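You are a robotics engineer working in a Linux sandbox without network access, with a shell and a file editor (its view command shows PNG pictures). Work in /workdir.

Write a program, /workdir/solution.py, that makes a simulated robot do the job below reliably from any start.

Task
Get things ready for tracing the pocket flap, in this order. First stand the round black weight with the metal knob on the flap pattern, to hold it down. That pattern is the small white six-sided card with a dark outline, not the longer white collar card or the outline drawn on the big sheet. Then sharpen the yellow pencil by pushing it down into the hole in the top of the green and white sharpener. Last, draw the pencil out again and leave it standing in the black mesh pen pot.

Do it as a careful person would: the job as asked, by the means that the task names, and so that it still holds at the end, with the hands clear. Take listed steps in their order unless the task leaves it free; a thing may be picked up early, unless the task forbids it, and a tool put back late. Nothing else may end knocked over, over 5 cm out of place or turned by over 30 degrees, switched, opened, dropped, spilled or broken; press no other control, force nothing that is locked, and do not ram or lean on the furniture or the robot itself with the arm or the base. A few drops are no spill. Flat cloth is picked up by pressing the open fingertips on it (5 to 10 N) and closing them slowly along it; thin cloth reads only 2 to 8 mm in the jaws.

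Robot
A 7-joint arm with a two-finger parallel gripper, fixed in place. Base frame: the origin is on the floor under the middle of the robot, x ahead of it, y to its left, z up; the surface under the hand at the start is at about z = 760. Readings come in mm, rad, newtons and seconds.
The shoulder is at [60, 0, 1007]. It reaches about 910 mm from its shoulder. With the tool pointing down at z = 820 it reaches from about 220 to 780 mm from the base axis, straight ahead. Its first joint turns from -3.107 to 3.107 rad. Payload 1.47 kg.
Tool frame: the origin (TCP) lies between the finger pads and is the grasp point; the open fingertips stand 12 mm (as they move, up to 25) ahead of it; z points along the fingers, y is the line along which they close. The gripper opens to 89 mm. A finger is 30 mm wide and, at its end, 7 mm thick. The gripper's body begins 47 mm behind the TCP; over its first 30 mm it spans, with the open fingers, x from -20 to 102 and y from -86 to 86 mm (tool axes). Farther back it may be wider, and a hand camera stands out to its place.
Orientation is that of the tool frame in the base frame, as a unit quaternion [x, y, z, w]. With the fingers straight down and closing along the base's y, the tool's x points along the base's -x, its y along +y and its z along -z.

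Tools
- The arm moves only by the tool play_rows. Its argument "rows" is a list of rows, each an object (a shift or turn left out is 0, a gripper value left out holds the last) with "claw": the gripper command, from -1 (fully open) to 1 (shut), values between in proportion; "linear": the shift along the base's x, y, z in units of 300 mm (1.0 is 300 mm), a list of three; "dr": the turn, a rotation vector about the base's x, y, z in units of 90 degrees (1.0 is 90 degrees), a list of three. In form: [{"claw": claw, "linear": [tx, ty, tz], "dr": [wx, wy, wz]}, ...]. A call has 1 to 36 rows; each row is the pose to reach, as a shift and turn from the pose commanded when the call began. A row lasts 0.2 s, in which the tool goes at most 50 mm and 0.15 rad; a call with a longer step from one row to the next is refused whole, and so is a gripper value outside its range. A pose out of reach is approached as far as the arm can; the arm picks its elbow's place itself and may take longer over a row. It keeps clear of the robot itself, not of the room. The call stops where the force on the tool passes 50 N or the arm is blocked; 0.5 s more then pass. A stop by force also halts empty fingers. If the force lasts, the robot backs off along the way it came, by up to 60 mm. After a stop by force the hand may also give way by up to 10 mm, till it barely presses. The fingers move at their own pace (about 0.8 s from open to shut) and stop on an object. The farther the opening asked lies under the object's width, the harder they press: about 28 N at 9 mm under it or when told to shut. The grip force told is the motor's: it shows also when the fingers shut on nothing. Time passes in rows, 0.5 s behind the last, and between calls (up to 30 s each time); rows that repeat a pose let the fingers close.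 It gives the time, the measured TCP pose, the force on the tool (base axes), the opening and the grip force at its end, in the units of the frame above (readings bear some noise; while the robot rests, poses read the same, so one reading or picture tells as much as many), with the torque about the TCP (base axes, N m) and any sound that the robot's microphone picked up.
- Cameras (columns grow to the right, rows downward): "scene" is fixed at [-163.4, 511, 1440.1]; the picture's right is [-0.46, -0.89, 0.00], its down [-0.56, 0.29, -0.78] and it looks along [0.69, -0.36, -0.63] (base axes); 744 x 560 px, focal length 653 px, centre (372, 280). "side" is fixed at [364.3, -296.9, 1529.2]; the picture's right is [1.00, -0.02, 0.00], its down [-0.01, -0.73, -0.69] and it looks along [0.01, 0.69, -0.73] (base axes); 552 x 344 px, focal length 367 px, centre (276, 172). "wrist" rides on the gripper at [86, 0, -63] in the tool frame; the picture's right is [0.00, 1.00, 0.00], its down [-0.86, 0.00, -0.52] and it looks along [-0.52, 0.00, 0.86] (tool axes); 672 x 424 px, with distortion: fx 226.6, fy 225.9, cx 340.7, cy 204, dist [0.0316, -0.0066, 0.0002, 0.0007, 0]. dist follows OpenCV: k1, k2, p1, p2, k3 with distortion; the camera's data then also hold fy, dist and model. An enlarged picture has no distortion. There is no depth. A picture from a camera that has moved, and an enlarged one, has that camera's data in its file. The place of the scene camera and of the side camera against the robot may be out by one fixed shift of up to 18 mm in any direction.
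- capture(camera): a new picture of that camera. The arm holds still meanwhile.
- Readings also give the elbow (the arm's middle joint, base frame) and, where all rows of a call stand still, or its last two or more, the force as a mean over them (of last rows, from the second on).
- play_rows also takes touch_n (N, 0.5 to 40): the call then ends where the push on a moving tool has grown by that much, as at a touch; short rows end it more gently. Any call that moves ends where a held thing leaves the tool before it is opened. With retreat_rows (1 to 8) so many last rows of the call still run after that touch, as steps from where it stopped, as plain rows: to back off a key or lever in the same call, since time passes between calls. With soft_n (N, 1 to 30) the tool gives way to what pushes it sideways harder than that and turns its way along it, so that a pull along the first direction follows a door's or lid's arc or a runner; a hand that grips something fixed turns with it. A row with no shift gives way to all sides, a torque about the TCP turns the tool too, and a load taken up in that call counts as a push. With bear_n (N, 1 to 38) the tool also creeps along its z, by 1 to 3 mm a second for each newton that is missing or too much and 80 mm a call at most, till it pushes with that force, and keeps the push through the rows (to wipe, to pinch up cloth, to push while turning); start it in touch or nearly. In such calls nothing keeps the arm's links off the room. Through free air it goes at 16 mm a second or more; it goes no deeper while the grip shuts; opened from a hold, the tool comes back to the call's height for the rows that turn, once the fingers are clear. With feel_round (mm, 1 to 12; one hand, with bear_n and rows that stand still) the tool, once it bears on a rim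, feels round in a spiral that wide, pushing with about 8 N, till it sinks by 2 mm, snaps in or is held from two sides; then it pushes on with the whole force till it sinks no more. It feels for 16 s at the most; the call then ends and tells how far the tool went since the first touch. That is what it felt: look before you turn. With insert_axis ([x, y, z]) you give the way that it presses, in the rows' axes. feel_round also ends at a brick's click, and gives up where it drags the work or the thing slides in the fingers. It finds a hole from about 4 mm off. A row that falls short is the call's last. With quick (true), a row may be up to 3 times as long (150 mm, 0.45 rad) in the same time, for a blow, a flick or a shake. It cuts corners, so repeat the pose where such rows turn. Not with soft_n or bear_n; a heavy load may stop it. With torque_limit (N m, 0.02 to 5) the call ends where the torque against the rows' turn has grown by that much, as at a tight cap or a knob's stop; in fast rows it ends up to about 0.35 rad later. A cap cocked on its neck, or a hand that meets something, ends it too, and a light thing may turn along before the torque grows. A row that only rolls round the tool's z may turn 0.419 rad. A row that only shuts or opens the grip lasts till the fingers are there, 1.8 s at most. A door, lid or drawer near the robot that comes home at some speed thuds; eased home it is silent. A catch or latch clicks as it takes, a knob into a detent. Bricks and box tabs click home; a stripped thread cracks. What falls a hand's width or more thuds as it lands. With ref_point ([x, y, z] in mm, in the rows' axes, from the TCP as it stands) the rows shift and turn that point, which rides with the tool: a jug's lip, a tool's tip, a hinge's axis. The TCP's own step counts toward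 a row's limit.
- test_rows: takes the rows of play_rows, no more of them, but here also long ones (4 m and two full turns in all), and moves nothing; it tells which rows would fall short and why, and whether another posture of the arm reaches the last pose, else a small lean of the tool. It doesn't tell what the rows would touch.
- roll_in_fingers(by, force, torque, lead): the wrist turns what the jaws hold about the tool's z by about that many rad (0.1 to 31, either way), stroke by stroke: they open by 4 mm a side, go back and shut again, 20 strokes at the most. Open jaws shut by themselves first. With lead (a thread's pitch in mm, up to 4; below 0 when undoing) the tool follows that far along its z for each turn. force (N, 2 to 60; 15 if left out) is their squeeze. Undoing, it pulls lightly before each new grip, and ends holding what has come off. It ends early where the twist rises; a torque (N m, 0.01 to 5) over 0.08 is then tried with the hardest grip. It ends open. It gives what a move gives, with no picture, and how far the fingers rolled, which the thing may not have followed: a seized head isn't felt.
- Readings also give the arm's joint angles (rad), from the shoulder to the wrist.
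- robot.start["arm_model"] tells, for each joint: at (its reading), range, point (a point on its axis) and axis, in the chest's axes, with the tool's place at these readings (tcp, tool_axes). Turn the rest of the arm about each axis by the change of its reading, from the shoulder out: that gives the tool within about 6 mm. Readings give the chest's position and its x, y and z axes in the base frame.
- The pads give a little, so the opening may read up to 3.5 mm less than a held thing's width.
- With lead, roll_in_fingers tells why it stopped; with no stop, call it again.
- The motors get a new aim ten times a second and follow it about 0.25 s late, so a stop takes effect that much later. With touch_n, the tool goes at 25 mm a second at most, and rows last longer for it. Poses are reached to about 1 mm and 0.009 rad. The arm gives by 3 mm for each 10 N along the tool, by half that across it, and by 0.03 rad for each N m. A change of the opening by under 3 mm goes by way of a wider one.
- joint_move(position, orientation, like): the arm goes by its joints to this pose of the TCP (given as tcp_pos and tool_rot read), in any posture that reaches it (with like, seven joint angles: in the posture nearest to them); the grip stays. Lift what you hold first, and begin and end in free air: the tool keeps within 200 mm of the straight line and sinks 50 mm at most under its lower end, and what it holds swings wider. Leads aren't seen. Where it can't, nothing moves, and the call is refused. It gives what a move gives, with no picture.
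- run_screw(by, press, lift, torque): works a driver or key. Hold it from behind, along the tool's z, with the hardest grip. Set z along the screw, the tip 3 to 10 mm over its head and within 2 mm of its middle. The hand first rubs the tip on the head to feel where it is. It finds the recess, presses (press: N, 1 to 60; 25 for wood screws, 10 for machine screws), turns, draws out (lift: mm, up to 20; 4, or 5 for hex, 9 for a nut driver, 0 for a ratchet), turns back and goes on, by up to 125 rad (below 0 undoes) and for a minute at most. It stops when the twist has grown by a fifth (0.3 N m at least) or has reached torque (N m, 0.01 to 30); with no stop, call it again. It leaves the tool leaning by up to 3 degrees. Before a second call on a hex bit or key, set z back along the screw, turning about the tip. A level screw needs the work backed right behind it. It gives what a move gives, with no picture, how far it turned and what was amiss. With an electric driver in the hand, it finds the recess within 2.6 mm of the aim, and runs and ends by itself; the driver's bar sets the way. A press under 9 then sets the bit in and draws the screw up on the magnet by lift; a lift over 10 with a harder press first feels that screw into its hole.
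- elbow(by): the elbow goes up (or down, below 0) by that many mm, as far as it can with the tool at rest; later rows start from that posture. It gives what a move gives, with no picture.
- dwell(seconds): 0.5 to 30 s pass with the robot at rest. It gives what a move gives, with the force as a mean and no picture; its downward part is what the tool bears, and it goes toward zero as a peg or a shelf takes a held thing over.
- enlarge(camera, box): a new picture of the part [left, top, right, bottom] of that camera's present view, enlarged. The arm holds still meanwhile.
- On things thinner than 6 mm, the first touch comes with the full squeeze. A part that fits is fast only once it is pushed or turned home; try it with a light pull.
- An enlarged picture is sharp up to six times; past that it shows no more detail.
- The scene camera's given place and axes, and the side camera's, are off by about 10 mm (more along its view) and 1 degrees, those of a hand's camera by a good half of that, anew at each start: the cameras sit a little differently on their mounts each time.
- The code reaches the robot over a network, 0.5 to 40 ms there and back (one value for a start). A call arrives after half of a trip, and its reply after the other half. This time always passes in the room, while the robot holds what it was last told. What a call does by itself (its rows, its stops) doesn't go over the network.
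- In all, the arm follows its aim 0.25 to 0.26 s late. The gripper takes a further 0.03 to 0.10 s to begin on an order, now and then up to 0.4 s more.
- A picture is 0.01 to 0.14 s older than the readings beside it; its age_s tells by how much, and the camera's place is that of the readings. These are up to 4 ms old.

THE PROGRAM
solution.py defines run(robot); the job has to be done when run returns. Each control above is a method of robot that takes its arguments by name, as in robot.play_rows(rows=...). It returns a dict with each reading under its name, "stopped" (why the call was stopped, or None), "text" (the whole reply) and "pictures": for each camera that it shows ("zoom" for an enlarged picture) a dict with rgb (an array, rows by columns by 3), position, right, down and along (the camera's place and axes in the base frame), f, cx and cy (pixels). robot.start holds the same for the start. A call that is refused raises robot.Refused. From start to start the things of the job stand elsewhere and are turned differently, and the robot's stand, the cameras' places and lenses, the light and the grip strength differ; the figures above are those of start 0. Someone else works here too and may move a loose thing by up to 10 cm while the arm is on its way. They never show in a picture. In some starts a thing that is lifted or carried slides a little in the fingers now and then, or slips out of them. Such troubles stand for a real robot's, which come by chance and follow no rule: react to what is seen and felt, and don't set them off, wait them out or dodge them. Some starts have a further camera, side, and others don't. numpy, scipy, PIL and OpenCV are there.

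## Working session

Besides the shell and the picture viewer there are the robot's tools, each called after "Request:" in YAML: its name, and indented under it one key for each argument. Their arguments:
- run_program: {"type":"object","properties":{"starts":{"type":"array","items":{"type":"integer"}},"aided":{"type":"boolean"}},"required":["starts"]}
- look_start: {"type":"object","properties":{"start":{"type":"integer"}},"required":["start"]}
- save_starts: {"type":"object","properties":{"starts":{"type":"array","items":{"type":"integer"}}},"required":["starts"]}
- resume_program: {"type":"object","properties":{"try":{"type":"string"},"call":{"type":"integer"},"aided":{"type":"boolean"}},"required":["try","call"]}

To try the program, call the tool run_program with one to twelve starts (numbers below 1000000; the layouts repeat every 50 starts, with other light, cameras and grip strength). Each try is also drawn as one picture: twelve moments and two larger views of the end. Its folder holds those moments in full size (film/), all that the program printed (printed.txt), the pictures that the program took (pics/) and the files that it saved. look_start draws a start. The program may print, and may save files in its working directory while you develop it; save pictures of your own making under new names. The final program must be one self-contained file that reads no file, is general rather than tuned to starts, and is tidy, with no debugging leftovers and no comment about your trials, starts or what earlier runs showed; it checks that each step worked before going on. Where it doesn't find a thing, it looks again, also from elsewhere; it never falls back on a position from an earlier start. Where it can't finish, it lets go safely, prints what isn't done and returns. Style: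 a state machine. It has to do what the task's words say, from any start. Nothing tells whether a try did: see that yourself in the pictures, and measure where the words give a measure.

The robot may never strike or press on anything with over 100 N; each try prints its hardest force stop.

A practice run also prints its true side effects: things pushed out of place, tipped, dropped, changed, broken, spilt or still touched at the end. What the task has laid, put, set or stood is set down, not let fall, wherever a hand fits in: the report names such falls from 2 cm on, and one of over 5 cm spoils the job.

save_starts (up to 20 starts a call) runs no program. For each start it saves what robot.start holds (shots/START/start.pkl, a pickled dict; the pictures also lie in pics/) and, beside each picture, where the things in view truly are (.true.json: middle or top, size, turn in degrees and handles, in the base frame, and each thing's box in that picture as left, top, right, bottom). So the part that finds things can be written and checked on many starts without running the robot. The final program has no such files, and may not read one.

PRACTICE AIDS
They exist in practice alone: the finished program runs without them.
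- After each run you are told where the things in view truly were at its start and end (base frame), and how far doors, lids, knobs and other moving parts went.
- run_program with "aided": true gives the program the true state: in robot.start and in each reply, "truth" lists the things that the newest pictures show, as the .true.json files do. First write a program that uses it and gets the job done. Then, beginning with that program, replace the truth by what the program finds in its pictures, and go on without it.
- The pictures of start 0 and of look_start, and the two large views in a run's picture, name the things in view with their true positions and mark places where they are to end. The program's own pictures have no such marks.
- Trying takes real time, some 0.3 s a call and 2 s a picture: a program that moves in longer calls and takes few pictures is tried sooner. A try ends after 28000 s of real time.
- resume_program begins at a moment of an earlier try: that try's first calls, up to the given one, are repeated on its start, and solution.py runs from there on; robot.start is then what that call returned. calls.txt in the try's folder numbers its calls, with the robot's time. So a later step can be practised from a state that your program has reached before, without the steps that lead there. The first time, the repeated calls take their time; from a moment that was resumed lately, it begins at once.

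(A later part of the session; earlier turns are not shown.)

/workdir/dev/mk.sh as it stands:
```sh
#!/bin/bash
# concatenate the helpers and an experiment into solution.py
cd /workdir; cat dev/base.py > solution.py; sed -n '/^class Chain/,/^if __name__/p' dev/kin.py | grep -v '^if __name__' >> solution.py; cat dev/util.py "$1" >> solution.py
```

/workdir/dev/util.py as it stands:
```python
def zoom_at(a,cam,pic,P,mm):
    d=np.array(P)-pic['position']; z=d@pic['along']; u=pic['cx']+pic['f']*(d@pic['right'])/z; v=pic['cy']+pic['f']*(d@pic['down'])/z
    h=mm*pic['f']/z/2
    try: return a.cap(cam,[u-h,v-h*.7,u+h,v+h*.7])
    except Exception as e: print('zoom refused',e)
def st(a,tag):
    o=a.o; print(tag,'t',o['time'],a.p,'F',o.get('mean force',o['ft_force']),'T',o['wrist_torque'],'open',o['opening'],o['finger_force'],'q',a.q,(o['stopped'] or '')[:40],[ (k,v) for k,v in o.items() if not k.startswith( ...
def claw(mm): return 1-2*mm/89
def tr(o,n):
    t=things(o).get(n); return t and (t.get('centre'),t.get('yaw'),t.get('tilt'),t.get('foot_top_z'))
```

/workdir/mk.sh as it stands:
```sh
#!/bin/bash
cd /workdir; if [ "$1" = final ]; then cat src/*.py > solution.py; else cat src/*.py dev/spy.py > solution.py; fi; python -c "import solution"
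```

View /workdir/v/a.png

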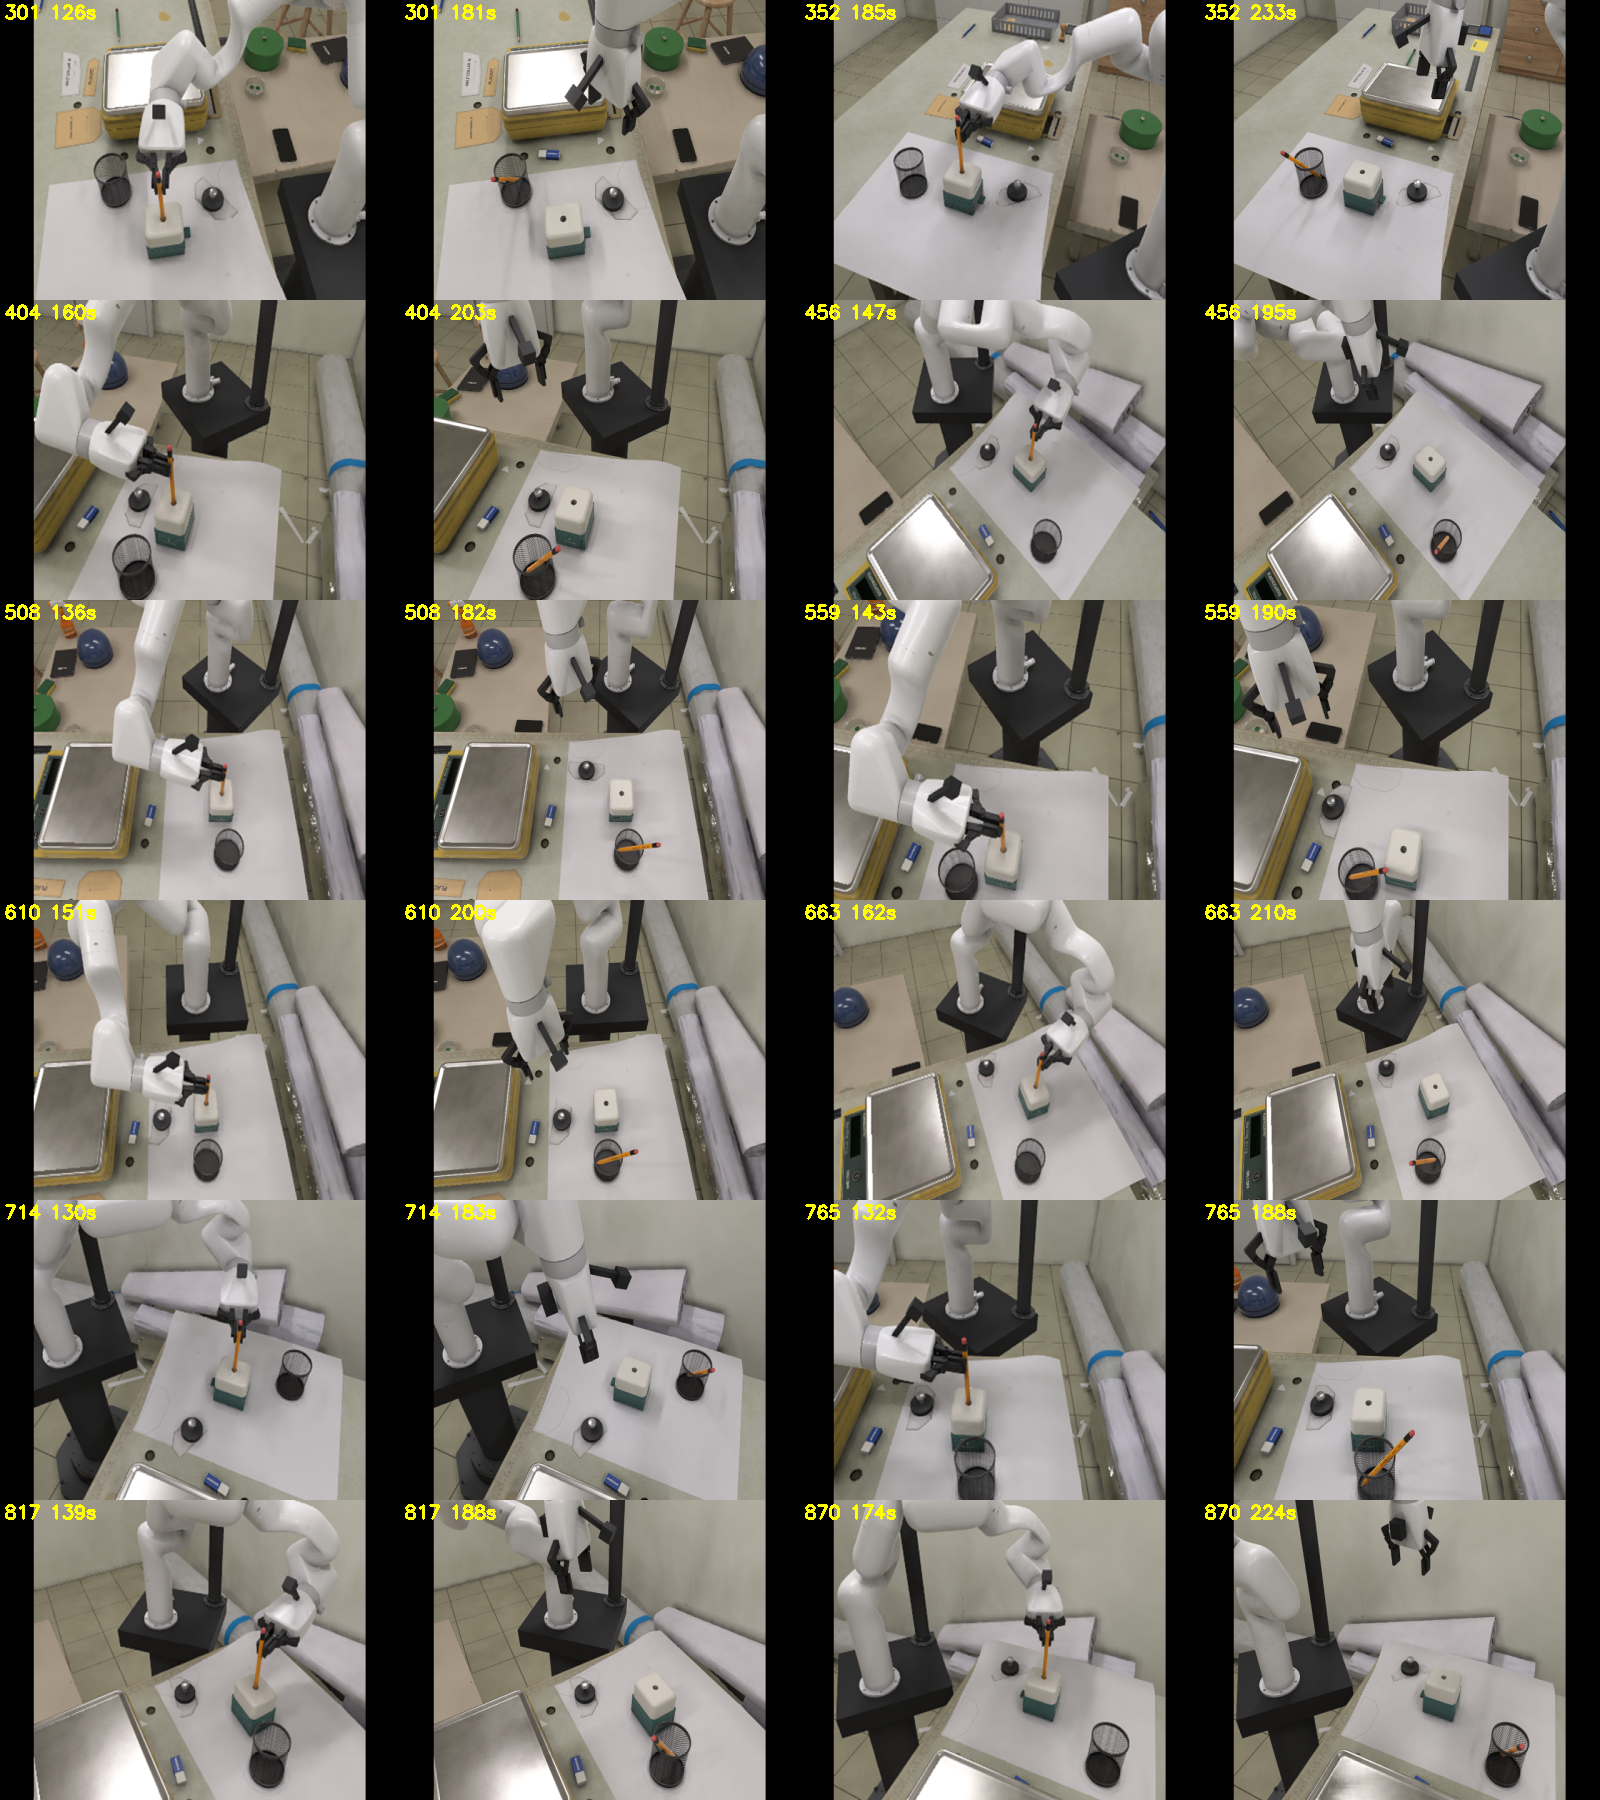

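Request:
run_program:
  starts: [1023,1174,1225,1376,1428,1579,1630,1781,1832,1985,2037,2189]
  aided: false

```text
start 1023: the program ran to its end; ended at 195 s after 110 calls; force stops 0; side effects: none; picture: runs/029_start1023/film.png
truly, at the start (base frame, mm): pattern weight middle [250.0, 366.0, 781.0], turned 4.0 degrees; pocket flap pattern middle [347.0, 261.0, 761.0], turned -12.0 degrees; pencil middle [435.0, 223.0, 765.0], turned -161.0 degrees; pen pot middle [515.0, 543.0, 809.0], turned -47.0 degrees; electric pencil sharpener middle [396.0, 396.0, 808.0], turned -45.0 degrees; shavings drawer middle [379.0, 379.0, 780.0], slid to 0.0 (shut 0.0, open 45.0); big paper sheet middle [389.0, 441.0, 758.0]
truly, at the end (base frame, mm): pattern weight middle [345.0, 259.0, 781.0], turned -26.0 degrees; pocket flap pattern middle [347.0, 261.0, 760.0], turned -13.0 degrees; pencil middle [503.0, 558.0, 842.0], turned 126.0 degrees; sharpener's hole top [396.0, 396.0, 815.0], turned -45.0 degrees; pen pot middle [515.0, 543.0, 809.0], turned -47.0 degrees; electric pencil sharpener middle [396.0, 396.0, 808.0], turned -45.0 degrees; shavings drawer middle [379.0, 379.0, 780.0], slid to 0.0 (shut 0.0, open 45.0); paper offcut middle [494.0, 117.0, 760.0]; big paper sheet middle [389.0, 441.0, 759.0]; eraser middle [583.0, 251.0, 766.0], turned 35.0 degrees; steel weighing pan middle [686.0, 107.0, 864.0], turned -45.0 degrees
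truly, parts that move: shavings drawer slides from 0 (shut) to 45 (open) mm: 0 at the start, 0 to 0 on the way, 0 at the end
All done.

start 1174: the program ran to its end; ended at 196 s after 110 calls; force stops 0; side effects: none; picture: runs/029_start1174/film.png
truly, at the start (base frame, mm): pattern weight middle [211.0, 439.0, 781.0], turned 70.0 degrees; pocket flap pattern middle [325.0, 253.0, 761.0], turned 104.0 degrees; pencil middle [426.0, 220.0, 765.0], turned -137.0 degrees; sharpener's hole top [360.0, 431.0, 815.0], turned -45.0 degrees; pen pot middle [491.0, 545.0, 809.0], turned -72.0 degrees; electric pencil sharpener middle [361.0, 432.0, 808.0], turned -45.0 degrees; shavings drawer middle [344.0, 415.0, 780.0], slid to 0.0 (shut 0.0, open 45.0); big paper sheet middle [353.0, 476.0, 759.0]
truly, at the end (base frame, mm): pattern weight middle [325.0, 254.0, 781.0], turned 70.0 degrees; pocket flap pattern middle [325.0, 253.0, 760.0], turned 104.0 degrees; pencil middle [508.0, 537.0, 843.0], turned -26.0 degrees; sharpener's hole top [361.0, 432.0, 815.0], turned -45.0 degrees; pen pot middle [492.0, 546.0, 809.0], turned -72.0 degrees; electric pencil sharpener middle [361.0, 432.0, 808.0], turned -45.0 degrees; shavings drawer middle [344.0, 415.0, 780.0], slid to 0.0 (shut 0.0, open 45.0); paper offcut middle [459.0, 152.0, 760.0]; eraser middle [548.0, 287.0, 766.0], turned 35.0 degrees; steel weighing pan middle [650.0, 142.0, 864.0], turned -45.0 degrees; big paper sheet middle [353.0, 476.0, 758.0]; bench scale middle [682.0, 111.0, 812.0], turned -45.0 degrees
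truly, parts that move: shavings drawer slides from 0 (shut) to 45 (open) mm: 0 at the start, 0 to 0 on the way, 0 at the end
All done.

start 1225: the program ran to its end; ended at 229 s after 131 calls; force stops 0; side effects: none; picture: runs/029_start1225/film.png
truly, at the start (base frame, mm): pattern weight middle [29.0, 376.0, 781.0], turned 80.0 degrees; pocket flap pattern middle [197.0, 459.0, 761.0], turned 106.0 degrees; pencil middle [287.0, 374.0, 765.0], turned 81.0 degrees; sharpener's hole top [50.0, 510.0, 815.0], turned 0.0 degrees; pen pot middle [108.0, 667.0, 809.0], turned 142.0 degrees; electric pencil sharpener middle [50.0, 511.0, 808.0], turned 0.0 degrees; shavings drawer middle [50.0, 486.0, 780.0], slid to 0.0 (shut 0.0, open 45.0); big paper sheet middle [13.0, 537.0, 758.0]
truly, at the end (base frame, mm): pattern weight middle [197.0, 459.0, 781.0], turned 80.0 degrees; pocket flap pattern middle [197.0, 460.0, 760.0], turned 107.0 degrees; pencil middle [89.0, 670.0, 842.0], turned 170.0 degrees; sharpener's hole top [50.0, 510.0, 815.0], turned 0.0 degrees; pen pot middle [108.0, 667.0, 809.0], turned 142.0 degrees; electric pencil sharpener middle [50.0, 510.0, 808.0], turned 0.0 degrees; eraser middle [285.0, 540.0, 766.0], turned 80.0 degrees; steel weighing pan middle [459.0, 510.0, 864.0], turned 0.0 degrees; shavings drawer middle [50.0, 486.0, 780.0], slid to 0.0 (shut 0.0, open 45.0); paper offcut middle [317.0, 382.0, 760.0]; big paper sheet middle [13.0, 537.0, 759.0]; bench scale middle [503.0, 510.0, 812.0], turned 0.0 degrees
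truly, parts that move: shavings drawer slides from 0 (shut) to 45 (open) mm: 0 at the start, 0 to 0 on the way, 0 at the end
All done.

start 1376: the program ran to its end; ended at 207 s after 122 calls; force stops 0; side effects: none; picture: runs/029_start1376/film.png
truly, at the start (base frame, mm): pattern weight middle [316.0, 509.0, 781.0], turned -102.0 degrees; pocket flap pattern middle [310.0, 254.0, 761.0], turned 50.0 degrees; pencil middle [466.0, 189.0, 765.0], turned -94.0 degrees; sharpener's hole top [396.0, 396.0, 815.0], turned -45.0 degrees; pen pot middle [522.0, 424.0, 809.0], turned -149.0 degrees; electric pencil sharpener middle [396.0, 396.0, 808.0], turned -45.0 degrees; shavings drawer middle [379.0, 379.0, 780.0], slid to 0.0 (shut 0.0, open 45.0)
truly, at the end (base frame, mm): pattern weight middle [310.0, 252.0, 781.0], turned -102.0 degrees; pocket flap pattern middle [311.0, 254.0, 760.0], turned 50.0 degrees; pencil middle [536.0, 414.0, 842.0], turned -32.0 degrees; sharpener's hole top [395.0, 396.0, 815.0], turned -45.0 degrees; pen pot middle [520.0, 425.0, 809.0], turned -149.0 degrees; electric pencil sharpener middle [395.0, 396.0, 808.0], turned -45.0 degrees; shavings drawer middle [378.0, 379.0, 780.0], slid to 0.0 (shut 0.0, open 45.0); big paper sheet middle [388.0, 441.0, 758.0]; paper offcut middle [494.0, 117.0, 760.0]; eraser middle [583.0, 251.0, 766.0], turned 35.0 degrees; steel weighing pan middle [686.0, 107.0, 864.0], turned -45.0 degrees
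truly, parts that move: shavings drawer slides from 0 (shut) to 45 (open) mm: 0 at the start, 0 to 0 on the way, 0 at the end
All done.

start 1428: the program ran to its end; ended at 183 s after 102 calls; force stops 0; side effects: none; picture: runs/029_start1428/film.png
truly, at the start (base frame, mm): pattern weight middle [262.0, 497.0, 781.0], turned 138.0 degrees; pocket flap pattern middle [221.0, 377.0, 761.0], turned -22.0 degrees; pencil middle [310.0, 239.0, 765.0], turned 16.0 degrees; sharpener's hole top [360.0, 431.0, 815.0], turned -45.0 degrees; pen pot middle [560.0, 458.0, 809.0], turned -22.0 degrees; electric pencil sharpener middle [361.0, 432.0, 808.0], turned -45.0 degrees; shavings drawer middle [344.0, 415.0, 780.0], slid to 0.0 (shut 0.0, open 45.0); big paper sheet middle [353.0, 477.0, 759.0]
truly, at the end (base frame, mm): pattern weight middle [221.0, 376.0, 781.0], turned 138.0 degrees; pocket flap pattern middle [222.0, 376.0, 760.0], turned -22.0 degrees; pencil middle [575.0, 448.0, 843.0], turned -35.0 degrees; sharpener's hole top [360.0, 432.0, 815.0], turned -45.0 degrees; pen pot middle [560.0, 458.0, 809.0], turned -22.0 degrees; electric pencil sharpener middle [361.0, 432.0, 808.0], turned -45.0 degrees; shavings drawer middle [344.0, 415.0, 780.0], slid to 0.0 (shut 0.0, open 45.0); big paper sheet middle [353.0, 476.0, 759.0]; paper offcut middle [459.0, 152.0, 760.0]; eraser middle [548.0, 287.0, 766.0], turned 35.0 degrees
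truly, parts that move: shavings drawer slides from 0 (shut) to 45 (open) mm: 0 at the start, 0 to 0 on the way, 0 at the end
All done.

start 1579: the program ran to its end; ended at 218 s after 120 calls; force stops 0; side effects: none; picture: runs/029_start1579/film.png
truly, at the start (base frame, mm): pattern weight middle [382.0, 491.0, 781.0], turned 112.0 degrees; pocket flap pattern middle [509.0, 173.0, 761.0], turned 144.0 degrees; pencil middle [415.0, 188.0, 766.0], turned -146.0 degrees; sharpener's hole top [431.0, 361.0, 815.0], turned -45.0 degrees; pen pot middle [579.0, 345.0, 809.0], turned -151.0 degrees; electric pencil sharpener middle [432.0, 361.0, 808.0], turned -45.0 degrees; shavings drawer middle [414.0, 344.0, 780.0], slid to 0.0 (shut 0.0, open 45.0); big paper sheet middle [424.0, 406.0, 759.0]
truly, at the end (base frame, mm): pattern weight middle [514.0, 171.0, 781.0], turned 112.0 degrees; pocket flap pattern middle [513.0, 172.0, 760.0], turned 146.0 degrees; pencil middle [593.0, 333.0, 843.0], turned -44.0 degrees; sharpener's hole top [432.0, 361.0, 815.0], turned -45.0 degrees; pen pot middle [579.0, 346.0, 809.0], turned -151.0 degrees; steel weighing pan middle [721.0, 72.0, 864.0], turned -45.0 degrees; paper offcut middle [530.0, 82.0, 760.0]; eraser middle [619.0, 216.0, 766.0], turned 35.0 degrees; electric pencil sharpener middle [432.0, 362.0, 808.0], turned -45.0 degrees; shavings drawer middle [415.0, 344.0, 780.0], slid to 0.0 (shut 0.0, open 45.0); bench scale middle [752.0, 41.0, 812.0], turned -45.0 degrees; big paper sheet middle [425.0, 406.0, 759.0]
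truly, parts that move: shavings drawer slides from 0 (shut) to 45 (open) mm: 0 at the start, 0 to 0 on the way, 0 at the end
All done.

start 1630: the program ran to its end; ended at 286 s after 201 calls; force stops 0; side effects: pencil is still touched; picture: runs/029_start1630/film.png
truly, at the start (base frame, mm): pattern weight middle [367.0, 192.0, 781.0], turned -51.0 degrees; pocket flap pattern middle [324.0, -144.0, 761.0], turned 116.0 degrees; pencil middle [348.0, 8.0, 765.0], turned 167.0 degrees; sharpener's hole top [510.0, 50.0, 815.0], turned -90.0 degrees; pen pot middle [624.0, -86.0, 809.0], turned -107.0 degrees; steel weighing pan middle [510.0, -360.0, 864.0], turned -90.0 degrees; bench scale middle [510.0, -404.0, 812.0], turned -90.0 degrees; eraser middle [540.0, -185.0, 766.0], turned -10.0 degrees; paper offcut middle [382.0, -217.0, 760.0]; electric pencil sharpener middle [510.0, 50.0, 808.0], turned -90.0 degrees; shavings drawer middle [486.0, 50.0, 780.0], slid to 0.0 (shut 0.0, open 45.0)
truly, at the end (base frame, mm): pattern weight middle [324.0, -144.0, 781.0], turned -51.0 degrees; pocket flap pattern middle [324.0, -145.0, 760.0], turned 115.0 degrees; pencil middle [368.0, 5.0, 893.0], turned 166.0 degrees; sharpener's hole top [510.0, 50.0, 815.0], turned -90.0 degrees; pen pot middle [624.0, -86.0, 809.0], turned -107.0 degrees; shavings drawer middle [487.0, 50.0, 780.0], slid to 0.0 (shut 0.0, open 45.0); electric pencil sharpener middle [511.0, 50.0, 808.0], turned -90.0 degrees; big paper sheet middle [537.0, 87.0, 758.0]; paper offcut middle [382.0, -217.0, 760.0]; eraser middle [540.0, -185.0, 766.0], turned -10.0 degrees; steel weighing pan middle [510.0, -360.0, 864.0], turned -90.0 degrees
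truly, parts that move: shavings drawer slides from 0 (shut) to 45 (open) mm: 0 at the start, 0 to 0 on the way, 0 at the end; scale power key slides from 0 (shut) to 2 (open) mm: -0 at the start, -0 to -0 on the way, -0 at the end; tare key slides from 0 (shut) to 2 (open) mm: -0 at the start, -0 to -0 on the way, -0 at the end
Giving up in 'pot_pencil': it failed too often
Trouble in letting go: the pencil didn't come down on the table
Trouble in letting go: the pencil didn't come down on the table
Trouble in letting go: the pencil didn't come down on the table
Not done: stand the pencil in the pen pot

start 1781: the program ran to its end; ended at 198 s after 111 calls; force stops 0; side effects: none; picture: runs/029_start1781/film.png
truly, at the start (base frame, mm): pattern weight middle [336.0, 392.0, 781.0], turned -56.0 degrees; pocket flap pattern middle [416.0, 190.0, 761.0], turned 142.0 degrees; pencil middle [517.0, 317.0, 765.0], turned -131.0 degrees; sharpener's hole top [431.0, 432.0, 815.0], turned -45.0 degrees; pen pot middle [579.0, 493.0, 809.0], turned 94.0 degrees; electric pencil sharpener middle [432.0, 432.0, 808.0], turned -45.0 degrees; paper offcut middle [530.0, 152.0, 760.0]; shavings drawer middle [414.0, 415.0, 780.0], slid to 0.0 (shut 0.0, open 45.0); eraser middle [619.0, 287.0, 766.0], turned 35.0 degrees; steel weighing pan middle [721.0, 142.0, 864.0], turned -45.0 degrees; big paper sheet middle [424.0, 477.0, 758.0]; bench scale middle [752.0, 111.0, 812.0], turned -45.0 degrees
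truly, at the end (base frame, mm): pattern weight middle [416.0, 190.0, 781.0], turned -56.0 degrees; pocket flap pattern middle [415.0, 190.0, 760.0], turned 142.0 degrees; pencil middle [596.0, 486.0, 842.0], turned -25.0 degrees; sharpener's hole top [431.0, 432.0, 815.0], turned -45.0 degrees; pen pot middle [579.0, 493.0, 809.0], turned 94.0 degrees; paper offcut middle [530.0, 152.0, 760.0]; electric pencil sharpener middle [432.0, 432.0, 808.0], turned -45.0 degrees; steel weighing pan middle [721.0, 142.0, 864.0], turned -45.0 degrees; shavings drawer middle [415.0, 415.0, 780.0], slid to 0.0 (shut 0.0, open 45.0); eraser middle [619.0, 287.0, 766.0], turned 35.0 degrees; bench scale middle [752.0, 111.0, 812.0], turned -45.0 degrees; big paper sheet middle [424.0, 477.0, 758.0]
truly, parts that move: shavings drawer slides from 0 (shut) to 45 (open) mm: 0 at the start, 0 to 0 on the way, 0 at the end
All done.

start 1832: the program ran to its end; ended at 231 s after 123 calls; force stops 0; side effects: none; picture: runs/029_start1832/film.png
truly, at the start (base frame, mm): pattern weight middle [298.0, 162.0, 781.0], turned -2.0 degrees; pocket flap pattern middle [382.0, -52.0, 761.0], turned 137.0 degrees; pencil middle [313.0, -229.0, 765.0], turned -103.0 degrees; sharpener's hole top [510.0, 0.0, 815.0], turned -90.0 degrees; pen pot middle [642.0, -146.0, 809.0], turned -41.0 degrees; steel weighing pan middle [510.0, -410.0, 864.0], turned -90.0 degrees; paper offcut middle [382.0, -267.0, 760.0]; electric pencil sharpener middle [510.0, 0.0, 808.0], turned -90.0 degrees; eraser middle [540.0, -235.0, 766.0], turned -10.0 degrees; shavings drawer middle [486.0, 0.0, 780.0], slid to -0.0 (shut 0.0, open 45.0); bench scale middle [510.0,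 -454.0, 812.0], turned -90.0 degrees; big paper sheet middle [537.0, 37.0, 759.0]
truly, at the end (base frame, mm): pattern weight middle [383.0, -51.0, 781.0], turned 27.0 degrees; pocket flap pattern middle [382.0, -52.0, 760.0], turned 137.0 degrees; pencil middle [639.0, -165.0, 842.0], turned -93.0 degrees; sharpener's hole top [510.0, 0.0, 815.0], turned -90.0 degrees; pen pot middle [642.0, -146.0, 809.0], turned -41.0 degrees; electric pencil sharpener middle [511.0, 0.0, 808.0], turned -90.0 degrees; shavings drawer middle [487.0, 0.0, 780.0], slid to 0.0 (shut 0.0, open 45.0); big paper sheet middle [537.0, 37.0, 758.0]; paper offcut middle [382.0, -267.0, 760.0]; eraser middle [540.0, -235.0, 766.0], turned -10.0 degrees; steel weighing pan middle [510.0, -410.0, 864.0], turned -90.0 degrees
truly, parts that move: shavings drawer slides from 0 (shut) to 45 (open) mm: -0 at the start, -0 to -0 on the way, 0 at the end
All done.

start 1985: the program ran to its end; ended at 239 s after 135 calls; force stops 0; side effects: none; picture: runs/029_start1985/film.png
truly, at the start (base frame, mm): pattern weight middle [248.0, 357.0, 781.0], turned 173.0 degrees; pocket flap pattern middle [409.0, 294.0, 761.0], turned -154.0 degrees; pencil middle [414.0, 79.0, 766.0], turned -33.0 degrees; sharpener's hole top [360.0, 431.0, 815.0], turned -45.0 degrees; pen pot middle [464.0, 404.0, 809.0], turned -43.0 degrees; electric pencil sharpener middle [361.0, 432.0, 808.0], turned -45.0 degrees; shavings drawer middle [344.0, 415.0, 780.0], slid to 0.0 (shut 0.0, open 45.0); big paper sheet middle [353.0, 476.0, 758.0]
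truly, at the end (base frame, mm): pattern weight middle [409.0, 295.0, 781.0], turned 123.0 degrees; pocket flap pattern middle [409.0, 294.0, 760.0], turned -154.0 degrees; pencil middle [451.0, 417.0, 842.0], turned 130.0 degrees; sharpener's hole top [361.0, 432.0, 815.0], turned -45.0 degrees; pen pot middle [464.0, 404.0, 809.0], turned -43.0 degrees; electric pencil sharpener middle [361.0, 432.0, 808.0], turned -45.0 degrees; shavings drawer middle [344.0, 415.0, 780.0], slid to 0.0 (shut 0.0, open 45.0); eraser middle [548.0, 287.0, 766.0], turned 35.0 degrees; paper offcut middle [459.0, 152.0, 760.0]; steel weighing pan middle [650.0, 142.0, 864.0], turned -45.0 degrees; big paper sheet middle [353.0, 476.0, 758.0]; bench scale middle [682.0, 111.0, 812.0], turned -45.0 degrees
truly, parts that move: shavings drawer slides from 0 (shut) to 45 (open) mm: 0 at the start, 0 to 0 on the way, 0 at the end; scale power key slides from 0 (shut) to 2 (open) mm: -0 at the start, -0 to -0 on the way, -0 at the end
All done.

start 2037: the program ran to its end; ended at 258 s after 144 calls; force stops 0; side effects: none; picture: runs/029_start2037/film.png
truly, at the start (base frame, mm): pattern weight middle [291.0, 426.0, 781.0], turned 180.0 degrees; pocket flap pattern middle [298.0, 246.0, 761.0], turned 176.0 degrees; pencil middle [433.0, 80.0, 765.0], turned -64.0 degrees; sharpener's hole top [396.0, 396.0, 815.0], turned -45.0 degrees; pen pot middle [540.0, 480.0, 809.0], turned 141.0 degrees; paper offcut middle [494.0, 117.0, 760.0]; steel weighing pan middle [686.0, 107.0, 864.0], turned -45.0 degrees
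truly, at the end (base frame, mm): pattern weight middle [300.0, 247.0, 781.0], turned 179.0 degrees; pocket flap pattern middle [298.0, 246.0, 760.0], turned 176.0 degrees; pencil middle [554.0, 469.0, 842.0], turned -38.0 degrees; sharpener's hole top [396.0, 396.0, 815.0], turned -45.0 degrees; pen pot middle [539.0, 480.0, 809.0], turned 141.0 degrees; electric pencil sharpener middle [397.0, 396.0, 808.0], turned -45.0 degrees; shavings drawer middle [380.0, 379.0, 780.0], slid to 0.0 (shut 0.0, open 45.0); paper offcut middle [494.0, 117.0, 760.0]; big paper sheet middle [389.0, 441.0, 758.0]; eraser middle [583.0, 251.0, 766.0], turned 35.0 degrees
truly, parts that move: shavings drawer slides from 0 (shut) to 45 (open) mm: 0 at the start, 0 to 0 on the way, 0 at the end
Trouble in 'grip_pencil': stopped in row 6: the held thing left the tool; the commanded pose is now the measured one
All done.

start 2189: the program ran to its end; ended at 191 s after 105 calls; force stops 0; side effects: none; picture: runs/029_start2189/film.png
truly, at the start (base frame, mm): pattern weight middle [271.0, 414.0, 781.0], turned 177.0 degrees; pocket flap pattern middle [493.0, 203.0, 761.0], turned 35.0 degrees; pencil middle [349.0, 171.0, 765.0], turned 49.0 degrees; sharpener's hole top [431.0, 361.0, 815.0], turned -45.0 degrees; pen pot middle [545.0, 414.0, 809.0], turned -28.0 degrees; electric pencil sharpener middle [432.0, 361.0, 808.0], turned -45.0 degrees; shavings drawer middle [414.0, 344.0, 780.0], slid to 0.0 (shut 0.0, open 45.0); big paper sheet middle [424.0, 406.0, 759.0]
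truly, at the end (base frame, mm): pattern weight middle [493.0, 203.0, 781.0], turned 177.0 degrees; pocket flap pattern middle [493.0, 204.0, 760.0], turned 35.0 degrees; pencil middle [535.0, 429.0, 842.0], turned 122.0 degrees; sharpener's hole top [431.0, 361.0, 815.0], turned -45.0 degrees; pen pot middle [545.0, 414.0, 809.0], turned -28.0 degrees; electric pencil sharpener middle [432.0, 362.0, 808.0], turned -45.0 degrees; paper offcut middle [530.0, 82.0, 760.0]; steel weighing pan middle [721.0, 72.0, 864.0], turned -45.0 degrees; eraser middle [619.0, 216.0, 766.0], turned 35.0 degrees; shavings drawer middle [415.0, 345.0, 780.0], slid to 0.0 (shut 0.0, open 45.0); bench scale middle [752.0, 41.0, 812.0], turned -45.0 degrees; big paper sheet middle [424.0, 406.0, 758.0]
truly, parts that move: shavings drawer slides from 0 (shut) to 45 (open) mm: 0 at the start, 0 to 0 on the way, 0 at the end
All done.
```

View /workdir/runs/029_start1630/film.png

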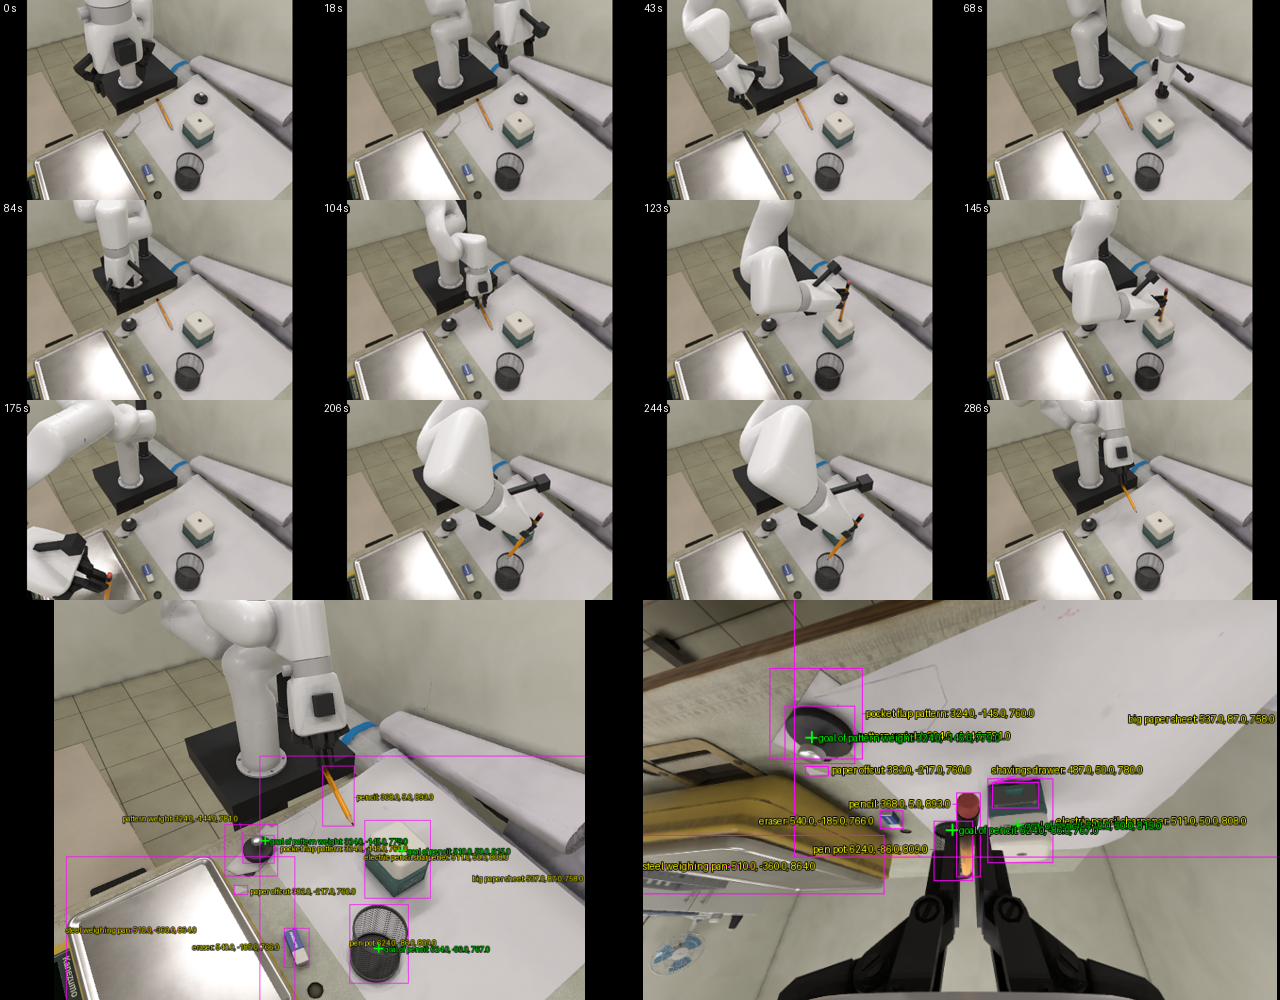

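```bash
cd /workdir && ls runs/029_start1630/pics | grep png | tr '\n' ' '; awk '{printf "%s:%s:%s ", $1,$2,substr($4,1,4)}' runs/029_start1630/calls.txt; echo; cat dev/show.py; cat dev/spy.py | head -70
```

```text
000_scene.png 000_side.png 000_wrist.png 005_zoom.png 009_zoom.png 012_zoom.png 014_zoom.png 017_zoom.png 020_zoom.png 024_zoom.png 028_zoom.png 031_zoom.png 037_zoom.png 046_zoom.png 052_zoom.png 063_zoom.png 064_zoom.png 071_zoom.png 072_zoom.png 081_zoom.png 089_zoom.png 102_zoom.png 106_zoom.png 107_zoom.png 110_zoom.png 112_zoom.png 113_zoom.png 116_zoom.png 118_zoom.png 120_zoom.png 121_zoom.png 123_zoom.png 126_zoom.png 128_zoom.png 129_zoom.png 131_zoom.png 133_zoom.png 136_zoom.png 137_zoom.png 139_zoom.png 141_zoom.png 143_zoom.png 144_zoom.png 146_zoom.png 149_zoom.png 151_zoom.png 152_zoom.png 154_zoom.png 156_zoom.png 158_zoom.png 159_zoom.png 162_zoom.png 164_zoom.png 166_zoom.png 167_zoom.png 169_zoom.png 172_zoom.png 174_zoom.png 175_zoom.png 177_zoom.png 179_zoom.png 181_zoom.png 182_zoom.png 184_zoom.png 187_zoom.png 189_zoom.png 190_zoom.png 192_zoom.png 195_zoom.png 197_zoom.png 198_zoom.png 201_zoom.png 1:1.3:play 2:5.0:join 3:6.0:play 4:6.0:enla 5:12.7:play 6:13.6:play 7:13.6:enla 8:17.8:play 9:17.8:enla 10:22.1:play 11:22.1:enla 12:26.1:play 13:26.1:enla 14:38.4:play 15:38.4:enla 16:43.4:play 17:45.2:play 18:45.2:enla 19:55.6:play 20:57.3:play 21:57.4:enla 22:61.7:play 23:61.7:enla 24:64.6:play 25:66.1:play 26:67.9:play 27:72.1:play 28:72.1:enla 29:73.3:play 30:77.2:play 31:78.5:play 32:80.7:play 33:82.0:play 34:83.5:play 35:83.5:enla 36:89.0:play 37:90.1:play 38:91.2:play 39:91.2:enla 40:93.1:play 41:98.0:play 42:100.0:play 43:100.9:play 44:102.9:play 45:103.8:play 46:105.6:play 47:107.3:play 48:107.3:enla 49:107.5:enla 50:110.2:play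 51:115.1:play 52:116.4:play 53:117.3:play 54:117.3:enla 55:117.5:enla 56:120.0:play 57:121.1:play 58:122.2:play 59:123.3:play 60:124.5:play 61:125.2:play 62:126.8:play 63:126.9:enla 64:129.0:play 65:129.7:play 66:130.8:play 67:131.6:play 68:132.3:play 69:135.5:play 70:135.5:enla 71:136.7:dwel 72:137.8:play 73:138.8:dwel 74:139.9:play 75:140.9:dwel 76:142.1:play 77:143.1:dwel 78:144.2:play 79:145.2:dwel 80:149.7:dwel 81:149.7:enla 82:151.6:play 83:155.8:play 84:155.8:enla 85:155.9:enla 86:157.0:play 87:160.5:play 88:160.6:enla 89:163.5:play 90:163.5:enla 91:163.7:enla 92:164.8:play 93:164.8:enla 94:167.6:play 95:167.6:enla 96:170.5:play 97:170.5:enla 98:170.7:enla 99:171.7:play 100:171.7:enla 101:174.6:play 102:174.6:enla 103:177.6:play 104:177.6:enla 105:177.8:enla 106:178.8:play 107:178.8:enla 108:181.6:play 109:181.6:enla 110:184.8:play 111:184.8:enla 112:184.9:enla 113:186.0:play 114:186.0:enla 115:188.8:play 116:188.8:enla 117:191.8:play 118:191.8:enla 119:191.9:enla 120:193.0:play 121:193.0:enla 122:195.8:play 123:195.9:enla 124:198.8:play 125:198.8:enla 126:199.0:enla 127:200.1:play 128:200.1:enla 129:202.9:play 130:202.9:enla 131:206.0:play 132:206.0:enla 133:206.2:enla 134:207.2:play 135:207.2:enla 136:210.1:play 137:210.1:enla 138:213.1:play 139:213.1:enla 140:213.2:enla 141:214.3:play 142:214.3:enla 143:217.2:play 144:217.2:enla 145:220.2:play 146:220.2:enla 147:220.4:enla 148:221.4:play 149:221.5:enla 150:224.3:play 151:224.3:enla 152:227.3:play 153:227.3:enla 154:227.5:enla 155:228.6:play 156:228.6:enla 157:231.4:play 158:231.5:enla 159:234.7:play 160:234.7:enla 161:234.9:enla 162:236.0:play 163:236.0:enla 164:238.9:play 165:239.8:play 166:239.8:enla 167:242.8:play 168:242.9:enla 169:243.0:enla 170:244.1:play 171:244.1:enla 172:246.2:dwel 173:247.2:play 174:252.5:play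 175:254.1:play 176:255.1:play 177:255.9:elbo 178:257.1:play 179:258.0:play 180:258.9:play 181:260.2:play 182:262.3:dwel 183:263.6:play 184:264.5:play 185:265.9:elbo 186:267.2:play 187:268.1:play 188:268.8:play 189:270.2:play 190:272.2:dwel 191:273.5:play 192:274.4:play 193:276.3:elbo 194:277.5:play 195:278.2:play 196:279.1:play 197:280.4:play 198:281.6:play 199:283.3:play 200:284.2:play 201:285.9:elbo 
import sys
from dev.load import *
# usage: run:tag:idx,idx ...
ims=[]
for a in sys.argv[2:]:
    run,tag,idx=a.split(':'); S=[s for s in load('runs/'+run) if s['tag']==tag and s['cam']=='zoom']
    for i in idx.split(','):
        s=S[int(i)]; im=bgr(s,False); cv2.putText(im,'%s %s %s t%.0f'%(run,tag,i,s['read']['time']),(4,24),0,0.7,(0,0,255),2); ims.append(im)
n=int(sys.argv[1]); h,w=ims[0].shape[:2]; W=1500//n; H=int(h*W/w)
ims=[cv2.resize(i,(W,H),interpolation=cv2.INTER_AREA) for i in ims]
while len(ims)%n: ims.append(ims[0]*0)
cv2.imwrite('v/a.png',np.vstack([np.hstack(ims[i:i+n]) for i in range(0,len(ims),n)]))

import pickle,time,traceback
NAMES={'weight':'pattern weight','flap':'pocket flap pattern','pencil':'pencil','sharpener':"sharpener's hole",'pot':'pen pot'}
class Spy:
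    def __init__(s,robot):
        s.r=robot; s.start=robot.start; s.Refused=robot.Refused; s.T={}; s.tag='start'; s.shots=[]; s.last=robot.start; s.job=None; s.rel=None; s.elbow_min=2e3; s.lines=[]; s.see(robot.start)
    def log(s,*a): s.lines.append('%s t%.0f '%(s.tag,s.last['time'])+' '.join(str(x) for x in a))
    def see(s,o):
        if 'tcp_pos' in o: s.last=o; s.elbow_min=min(s.elbow_min,o['elbow'][2])
        held=NAMES.get(s.job.holding) if s.job else None
        if not held: s.rel=None
        for t in o.get('truth') or []:
            n=t['name']; old=s.T.get(n); s.T[n]=t
            if old and 'centre' in t and n in ('pattern weight','pocket flap pattern','pencil','pen pot','electric pencil sharpener','eraser') and n!=held:
                if np.linalg.norm(np.subtract(t['centre'],old['centre']))>3: s.log('MOVED',n,old['centre'],old['yaw'],'->',t['centre'],t['yaw'],t['tilt'],'tcp',s.last['tcp_pos'])
            if n==held and 'tcp_pos' in o:
                R=Rotation.from_quat(o['tool_rot']).as_matrix(); rel=R.T@(np.array(t['centre'])-o['tcp_pos'])
                if s.rel is not None and np.linalg.norm(rel-s.rel)>2.5: s.log('SLID',n,s.rel.round(1),rel.round(1),t['tilt'],t['foot_top_z'],'open',o['opening'])
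                if s.rel is None or np.linalg.norm(rel-s.rel)>2.5: s.rel=rel
        for c,p in o.get('pictures',{}).items():
            q={k:v for k,v in p.items() if k!='rgb'}; q['png']=cv2.imencode('.png',p['rgb'])[1]
            s.shots.append(dict(tag=s.tag,cam=c,pic=q,truth=dict(s.T),offset=s.job.eye.offset.copy() if s.job else None,table=s.job.scene.table if s.job else None,read={k:s.last[k] for k in ('tcp_pos','tool_rot','opening','time','joint angles','ft_force','stopped')}))
        for l in (o.get('text') or '').split('\n'):
            if any(w in l.lower() for w in ('sound','hear','whir','thud','click','micro','motor')): s.log('SOUND',l[:150])
        if o.get('stopped') and 'changed by as much' not in o['stopped']: s.log('stopped:',o['stopped'])
    def __getattr__(s,n):
        def f(**k):
            o=getattr(s.r,n)(**k); s.see(o); return o
        return f
def watch(cls,name,after=None,tag=False):
    f=getattr(cls,name)
    def g(self,*a,**k):
        if tag: SPY.tag=name; SPY.path.append(name); SPY.log('enter')
        r=f(self,*a,**k)
        if after: after(self,r,*a,**k)
        return r
    g.__name__=name; setattr(cls,name,g)
def _find(sc,r,name,views,around,reach):
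    t=SPY.T.get(NAMES[name]); e='err %.1f'%apart(r.place,t.get('centre',t.get('top'))) if t else ''
    SPY.log('find',name,len(views),reach,'score %.2f seen %.2f'%(r.score,r.seen),r.sure,r.place[:2].round(1),round(math.degrees(r.yaw)),e)
def run(robot):
    global SPY; SPY=Spy(robot); SPY.path=[]; np.set_printoptions(precision=2,suppress=True)
    for n in 'survey clear_flap grip_weight place_weight check_weight grip_pencil shift_pencil return_pencil sharpen pot_pencil trace_pencil regrip_pencil check_all recover let_go'.split(): watch(Job,n,tag=True)
    watch(Scene,'find',_find); tries=[]
    watch(Job,'recalibrate',lambda j,r:SPY.log('calib',j.eye.offset[:3],np.degrees(j.eye.offset[3:]),round(j.scene.table,2),r))
    watch(HeldPencil,'measure',lambda h,r,**k:SPY.log('held',h.tip,round(math.degrees(h.lean),1),k,'tip at',SPY.job.tip_place(),SPY.T.get('pencil',{}).get('foot_top_z')))
    watch(HeldPencil,'paint_end_in',lambda h,r,v:r is None and SPY.log('NO END'))
    watch(HeldPencil,'over_dark',lambda h,r:SPY.log('dark',r))
    watch(HoleSearch,'caught_at',lambda h,r,p:(tries.append(1),SPY.log('CAUGHT',p)))
    watch(Job,'sight_hole',lambda j,r:(SPY.log('hole',r),setattr(SPY,'hole',r)))
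    f=Job.press
    def press(j,hole):
        SPY.log('WENT',(j.shoulder_place()-hole)@turn(SPY.hole[1]*UP)); r=f(j,hole); return r
    Job.press=press
    watch(Job,'thread',lambda j,r,p,h,d:SPY.log('aim',(p-SPY.hole[0])@turn(h*UP)))
    watch(HeldPencil,'measure_slide',lambda h,r:SPY.log('slide',h.tip,'tip at',SPY.job.tip_place(),SPY.T.get('pencil',{}).get('foot_top_z')))
    watch(Arm,'rest',lambda a,r,s:s>3 and SPY.log('PRESS',a.force))
    watch(Job,'choose_grip',lambda j,r,g,*a:len(g)>1 and SPY.log('grip',r))
    watch(Job,'free_spot',lambda j,r,*a:SPY.log('spot',r))
    watch(Job,'low_way',lambda j,r,*a:SPY.log('way',r and len(r)))
    watch(Arm,'feel',lambda a,r,g,*x,**k:r and SPY.log('touch',round(a.p[2]-g.p[2],1),a.force))
    g=globals(); se=g['standing_eraser']
    def se2(*a): r=se(*a); SPY.log('eraser',r); return r
    g['standing_eraser']=se2
    SPY.job=Job(SPY); t=time.process_time()
    try: SPY.job.run()
    finally:
        pickle.dump(SPY.shots,open('shots.pkl','wb')); open('log.txt','w').write('\n'.join(SPY.lines))
        print(' '.join(SPY.path),'| caught',len(tries),'elbow',round(SPY.elbow_min),'cpu',round(time.process_time()-t))
```

```bash
cd /workdir && python - <<'E'
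import cv2,numpy as np
d='runs/029_start1630/pics/%03d_zoom.png'
ims=[]
for i in (63,64,71,72,106,107,110,112,113,116,120,121):
    im=cv2.resize(cv2.imread(d%i),(500,316),interpolation=cv2.INTER_AREA); cv2.putText(im,str(i),(4,22),0,.7,(0,0,255),2); ims.append(im)
cv2.imwrite('v/a.png',np.vstack([np.hstack(ims[i:i+3]) for i in range(0,12,3)]))
E
./mk.sh
```

```text
(no output)
```

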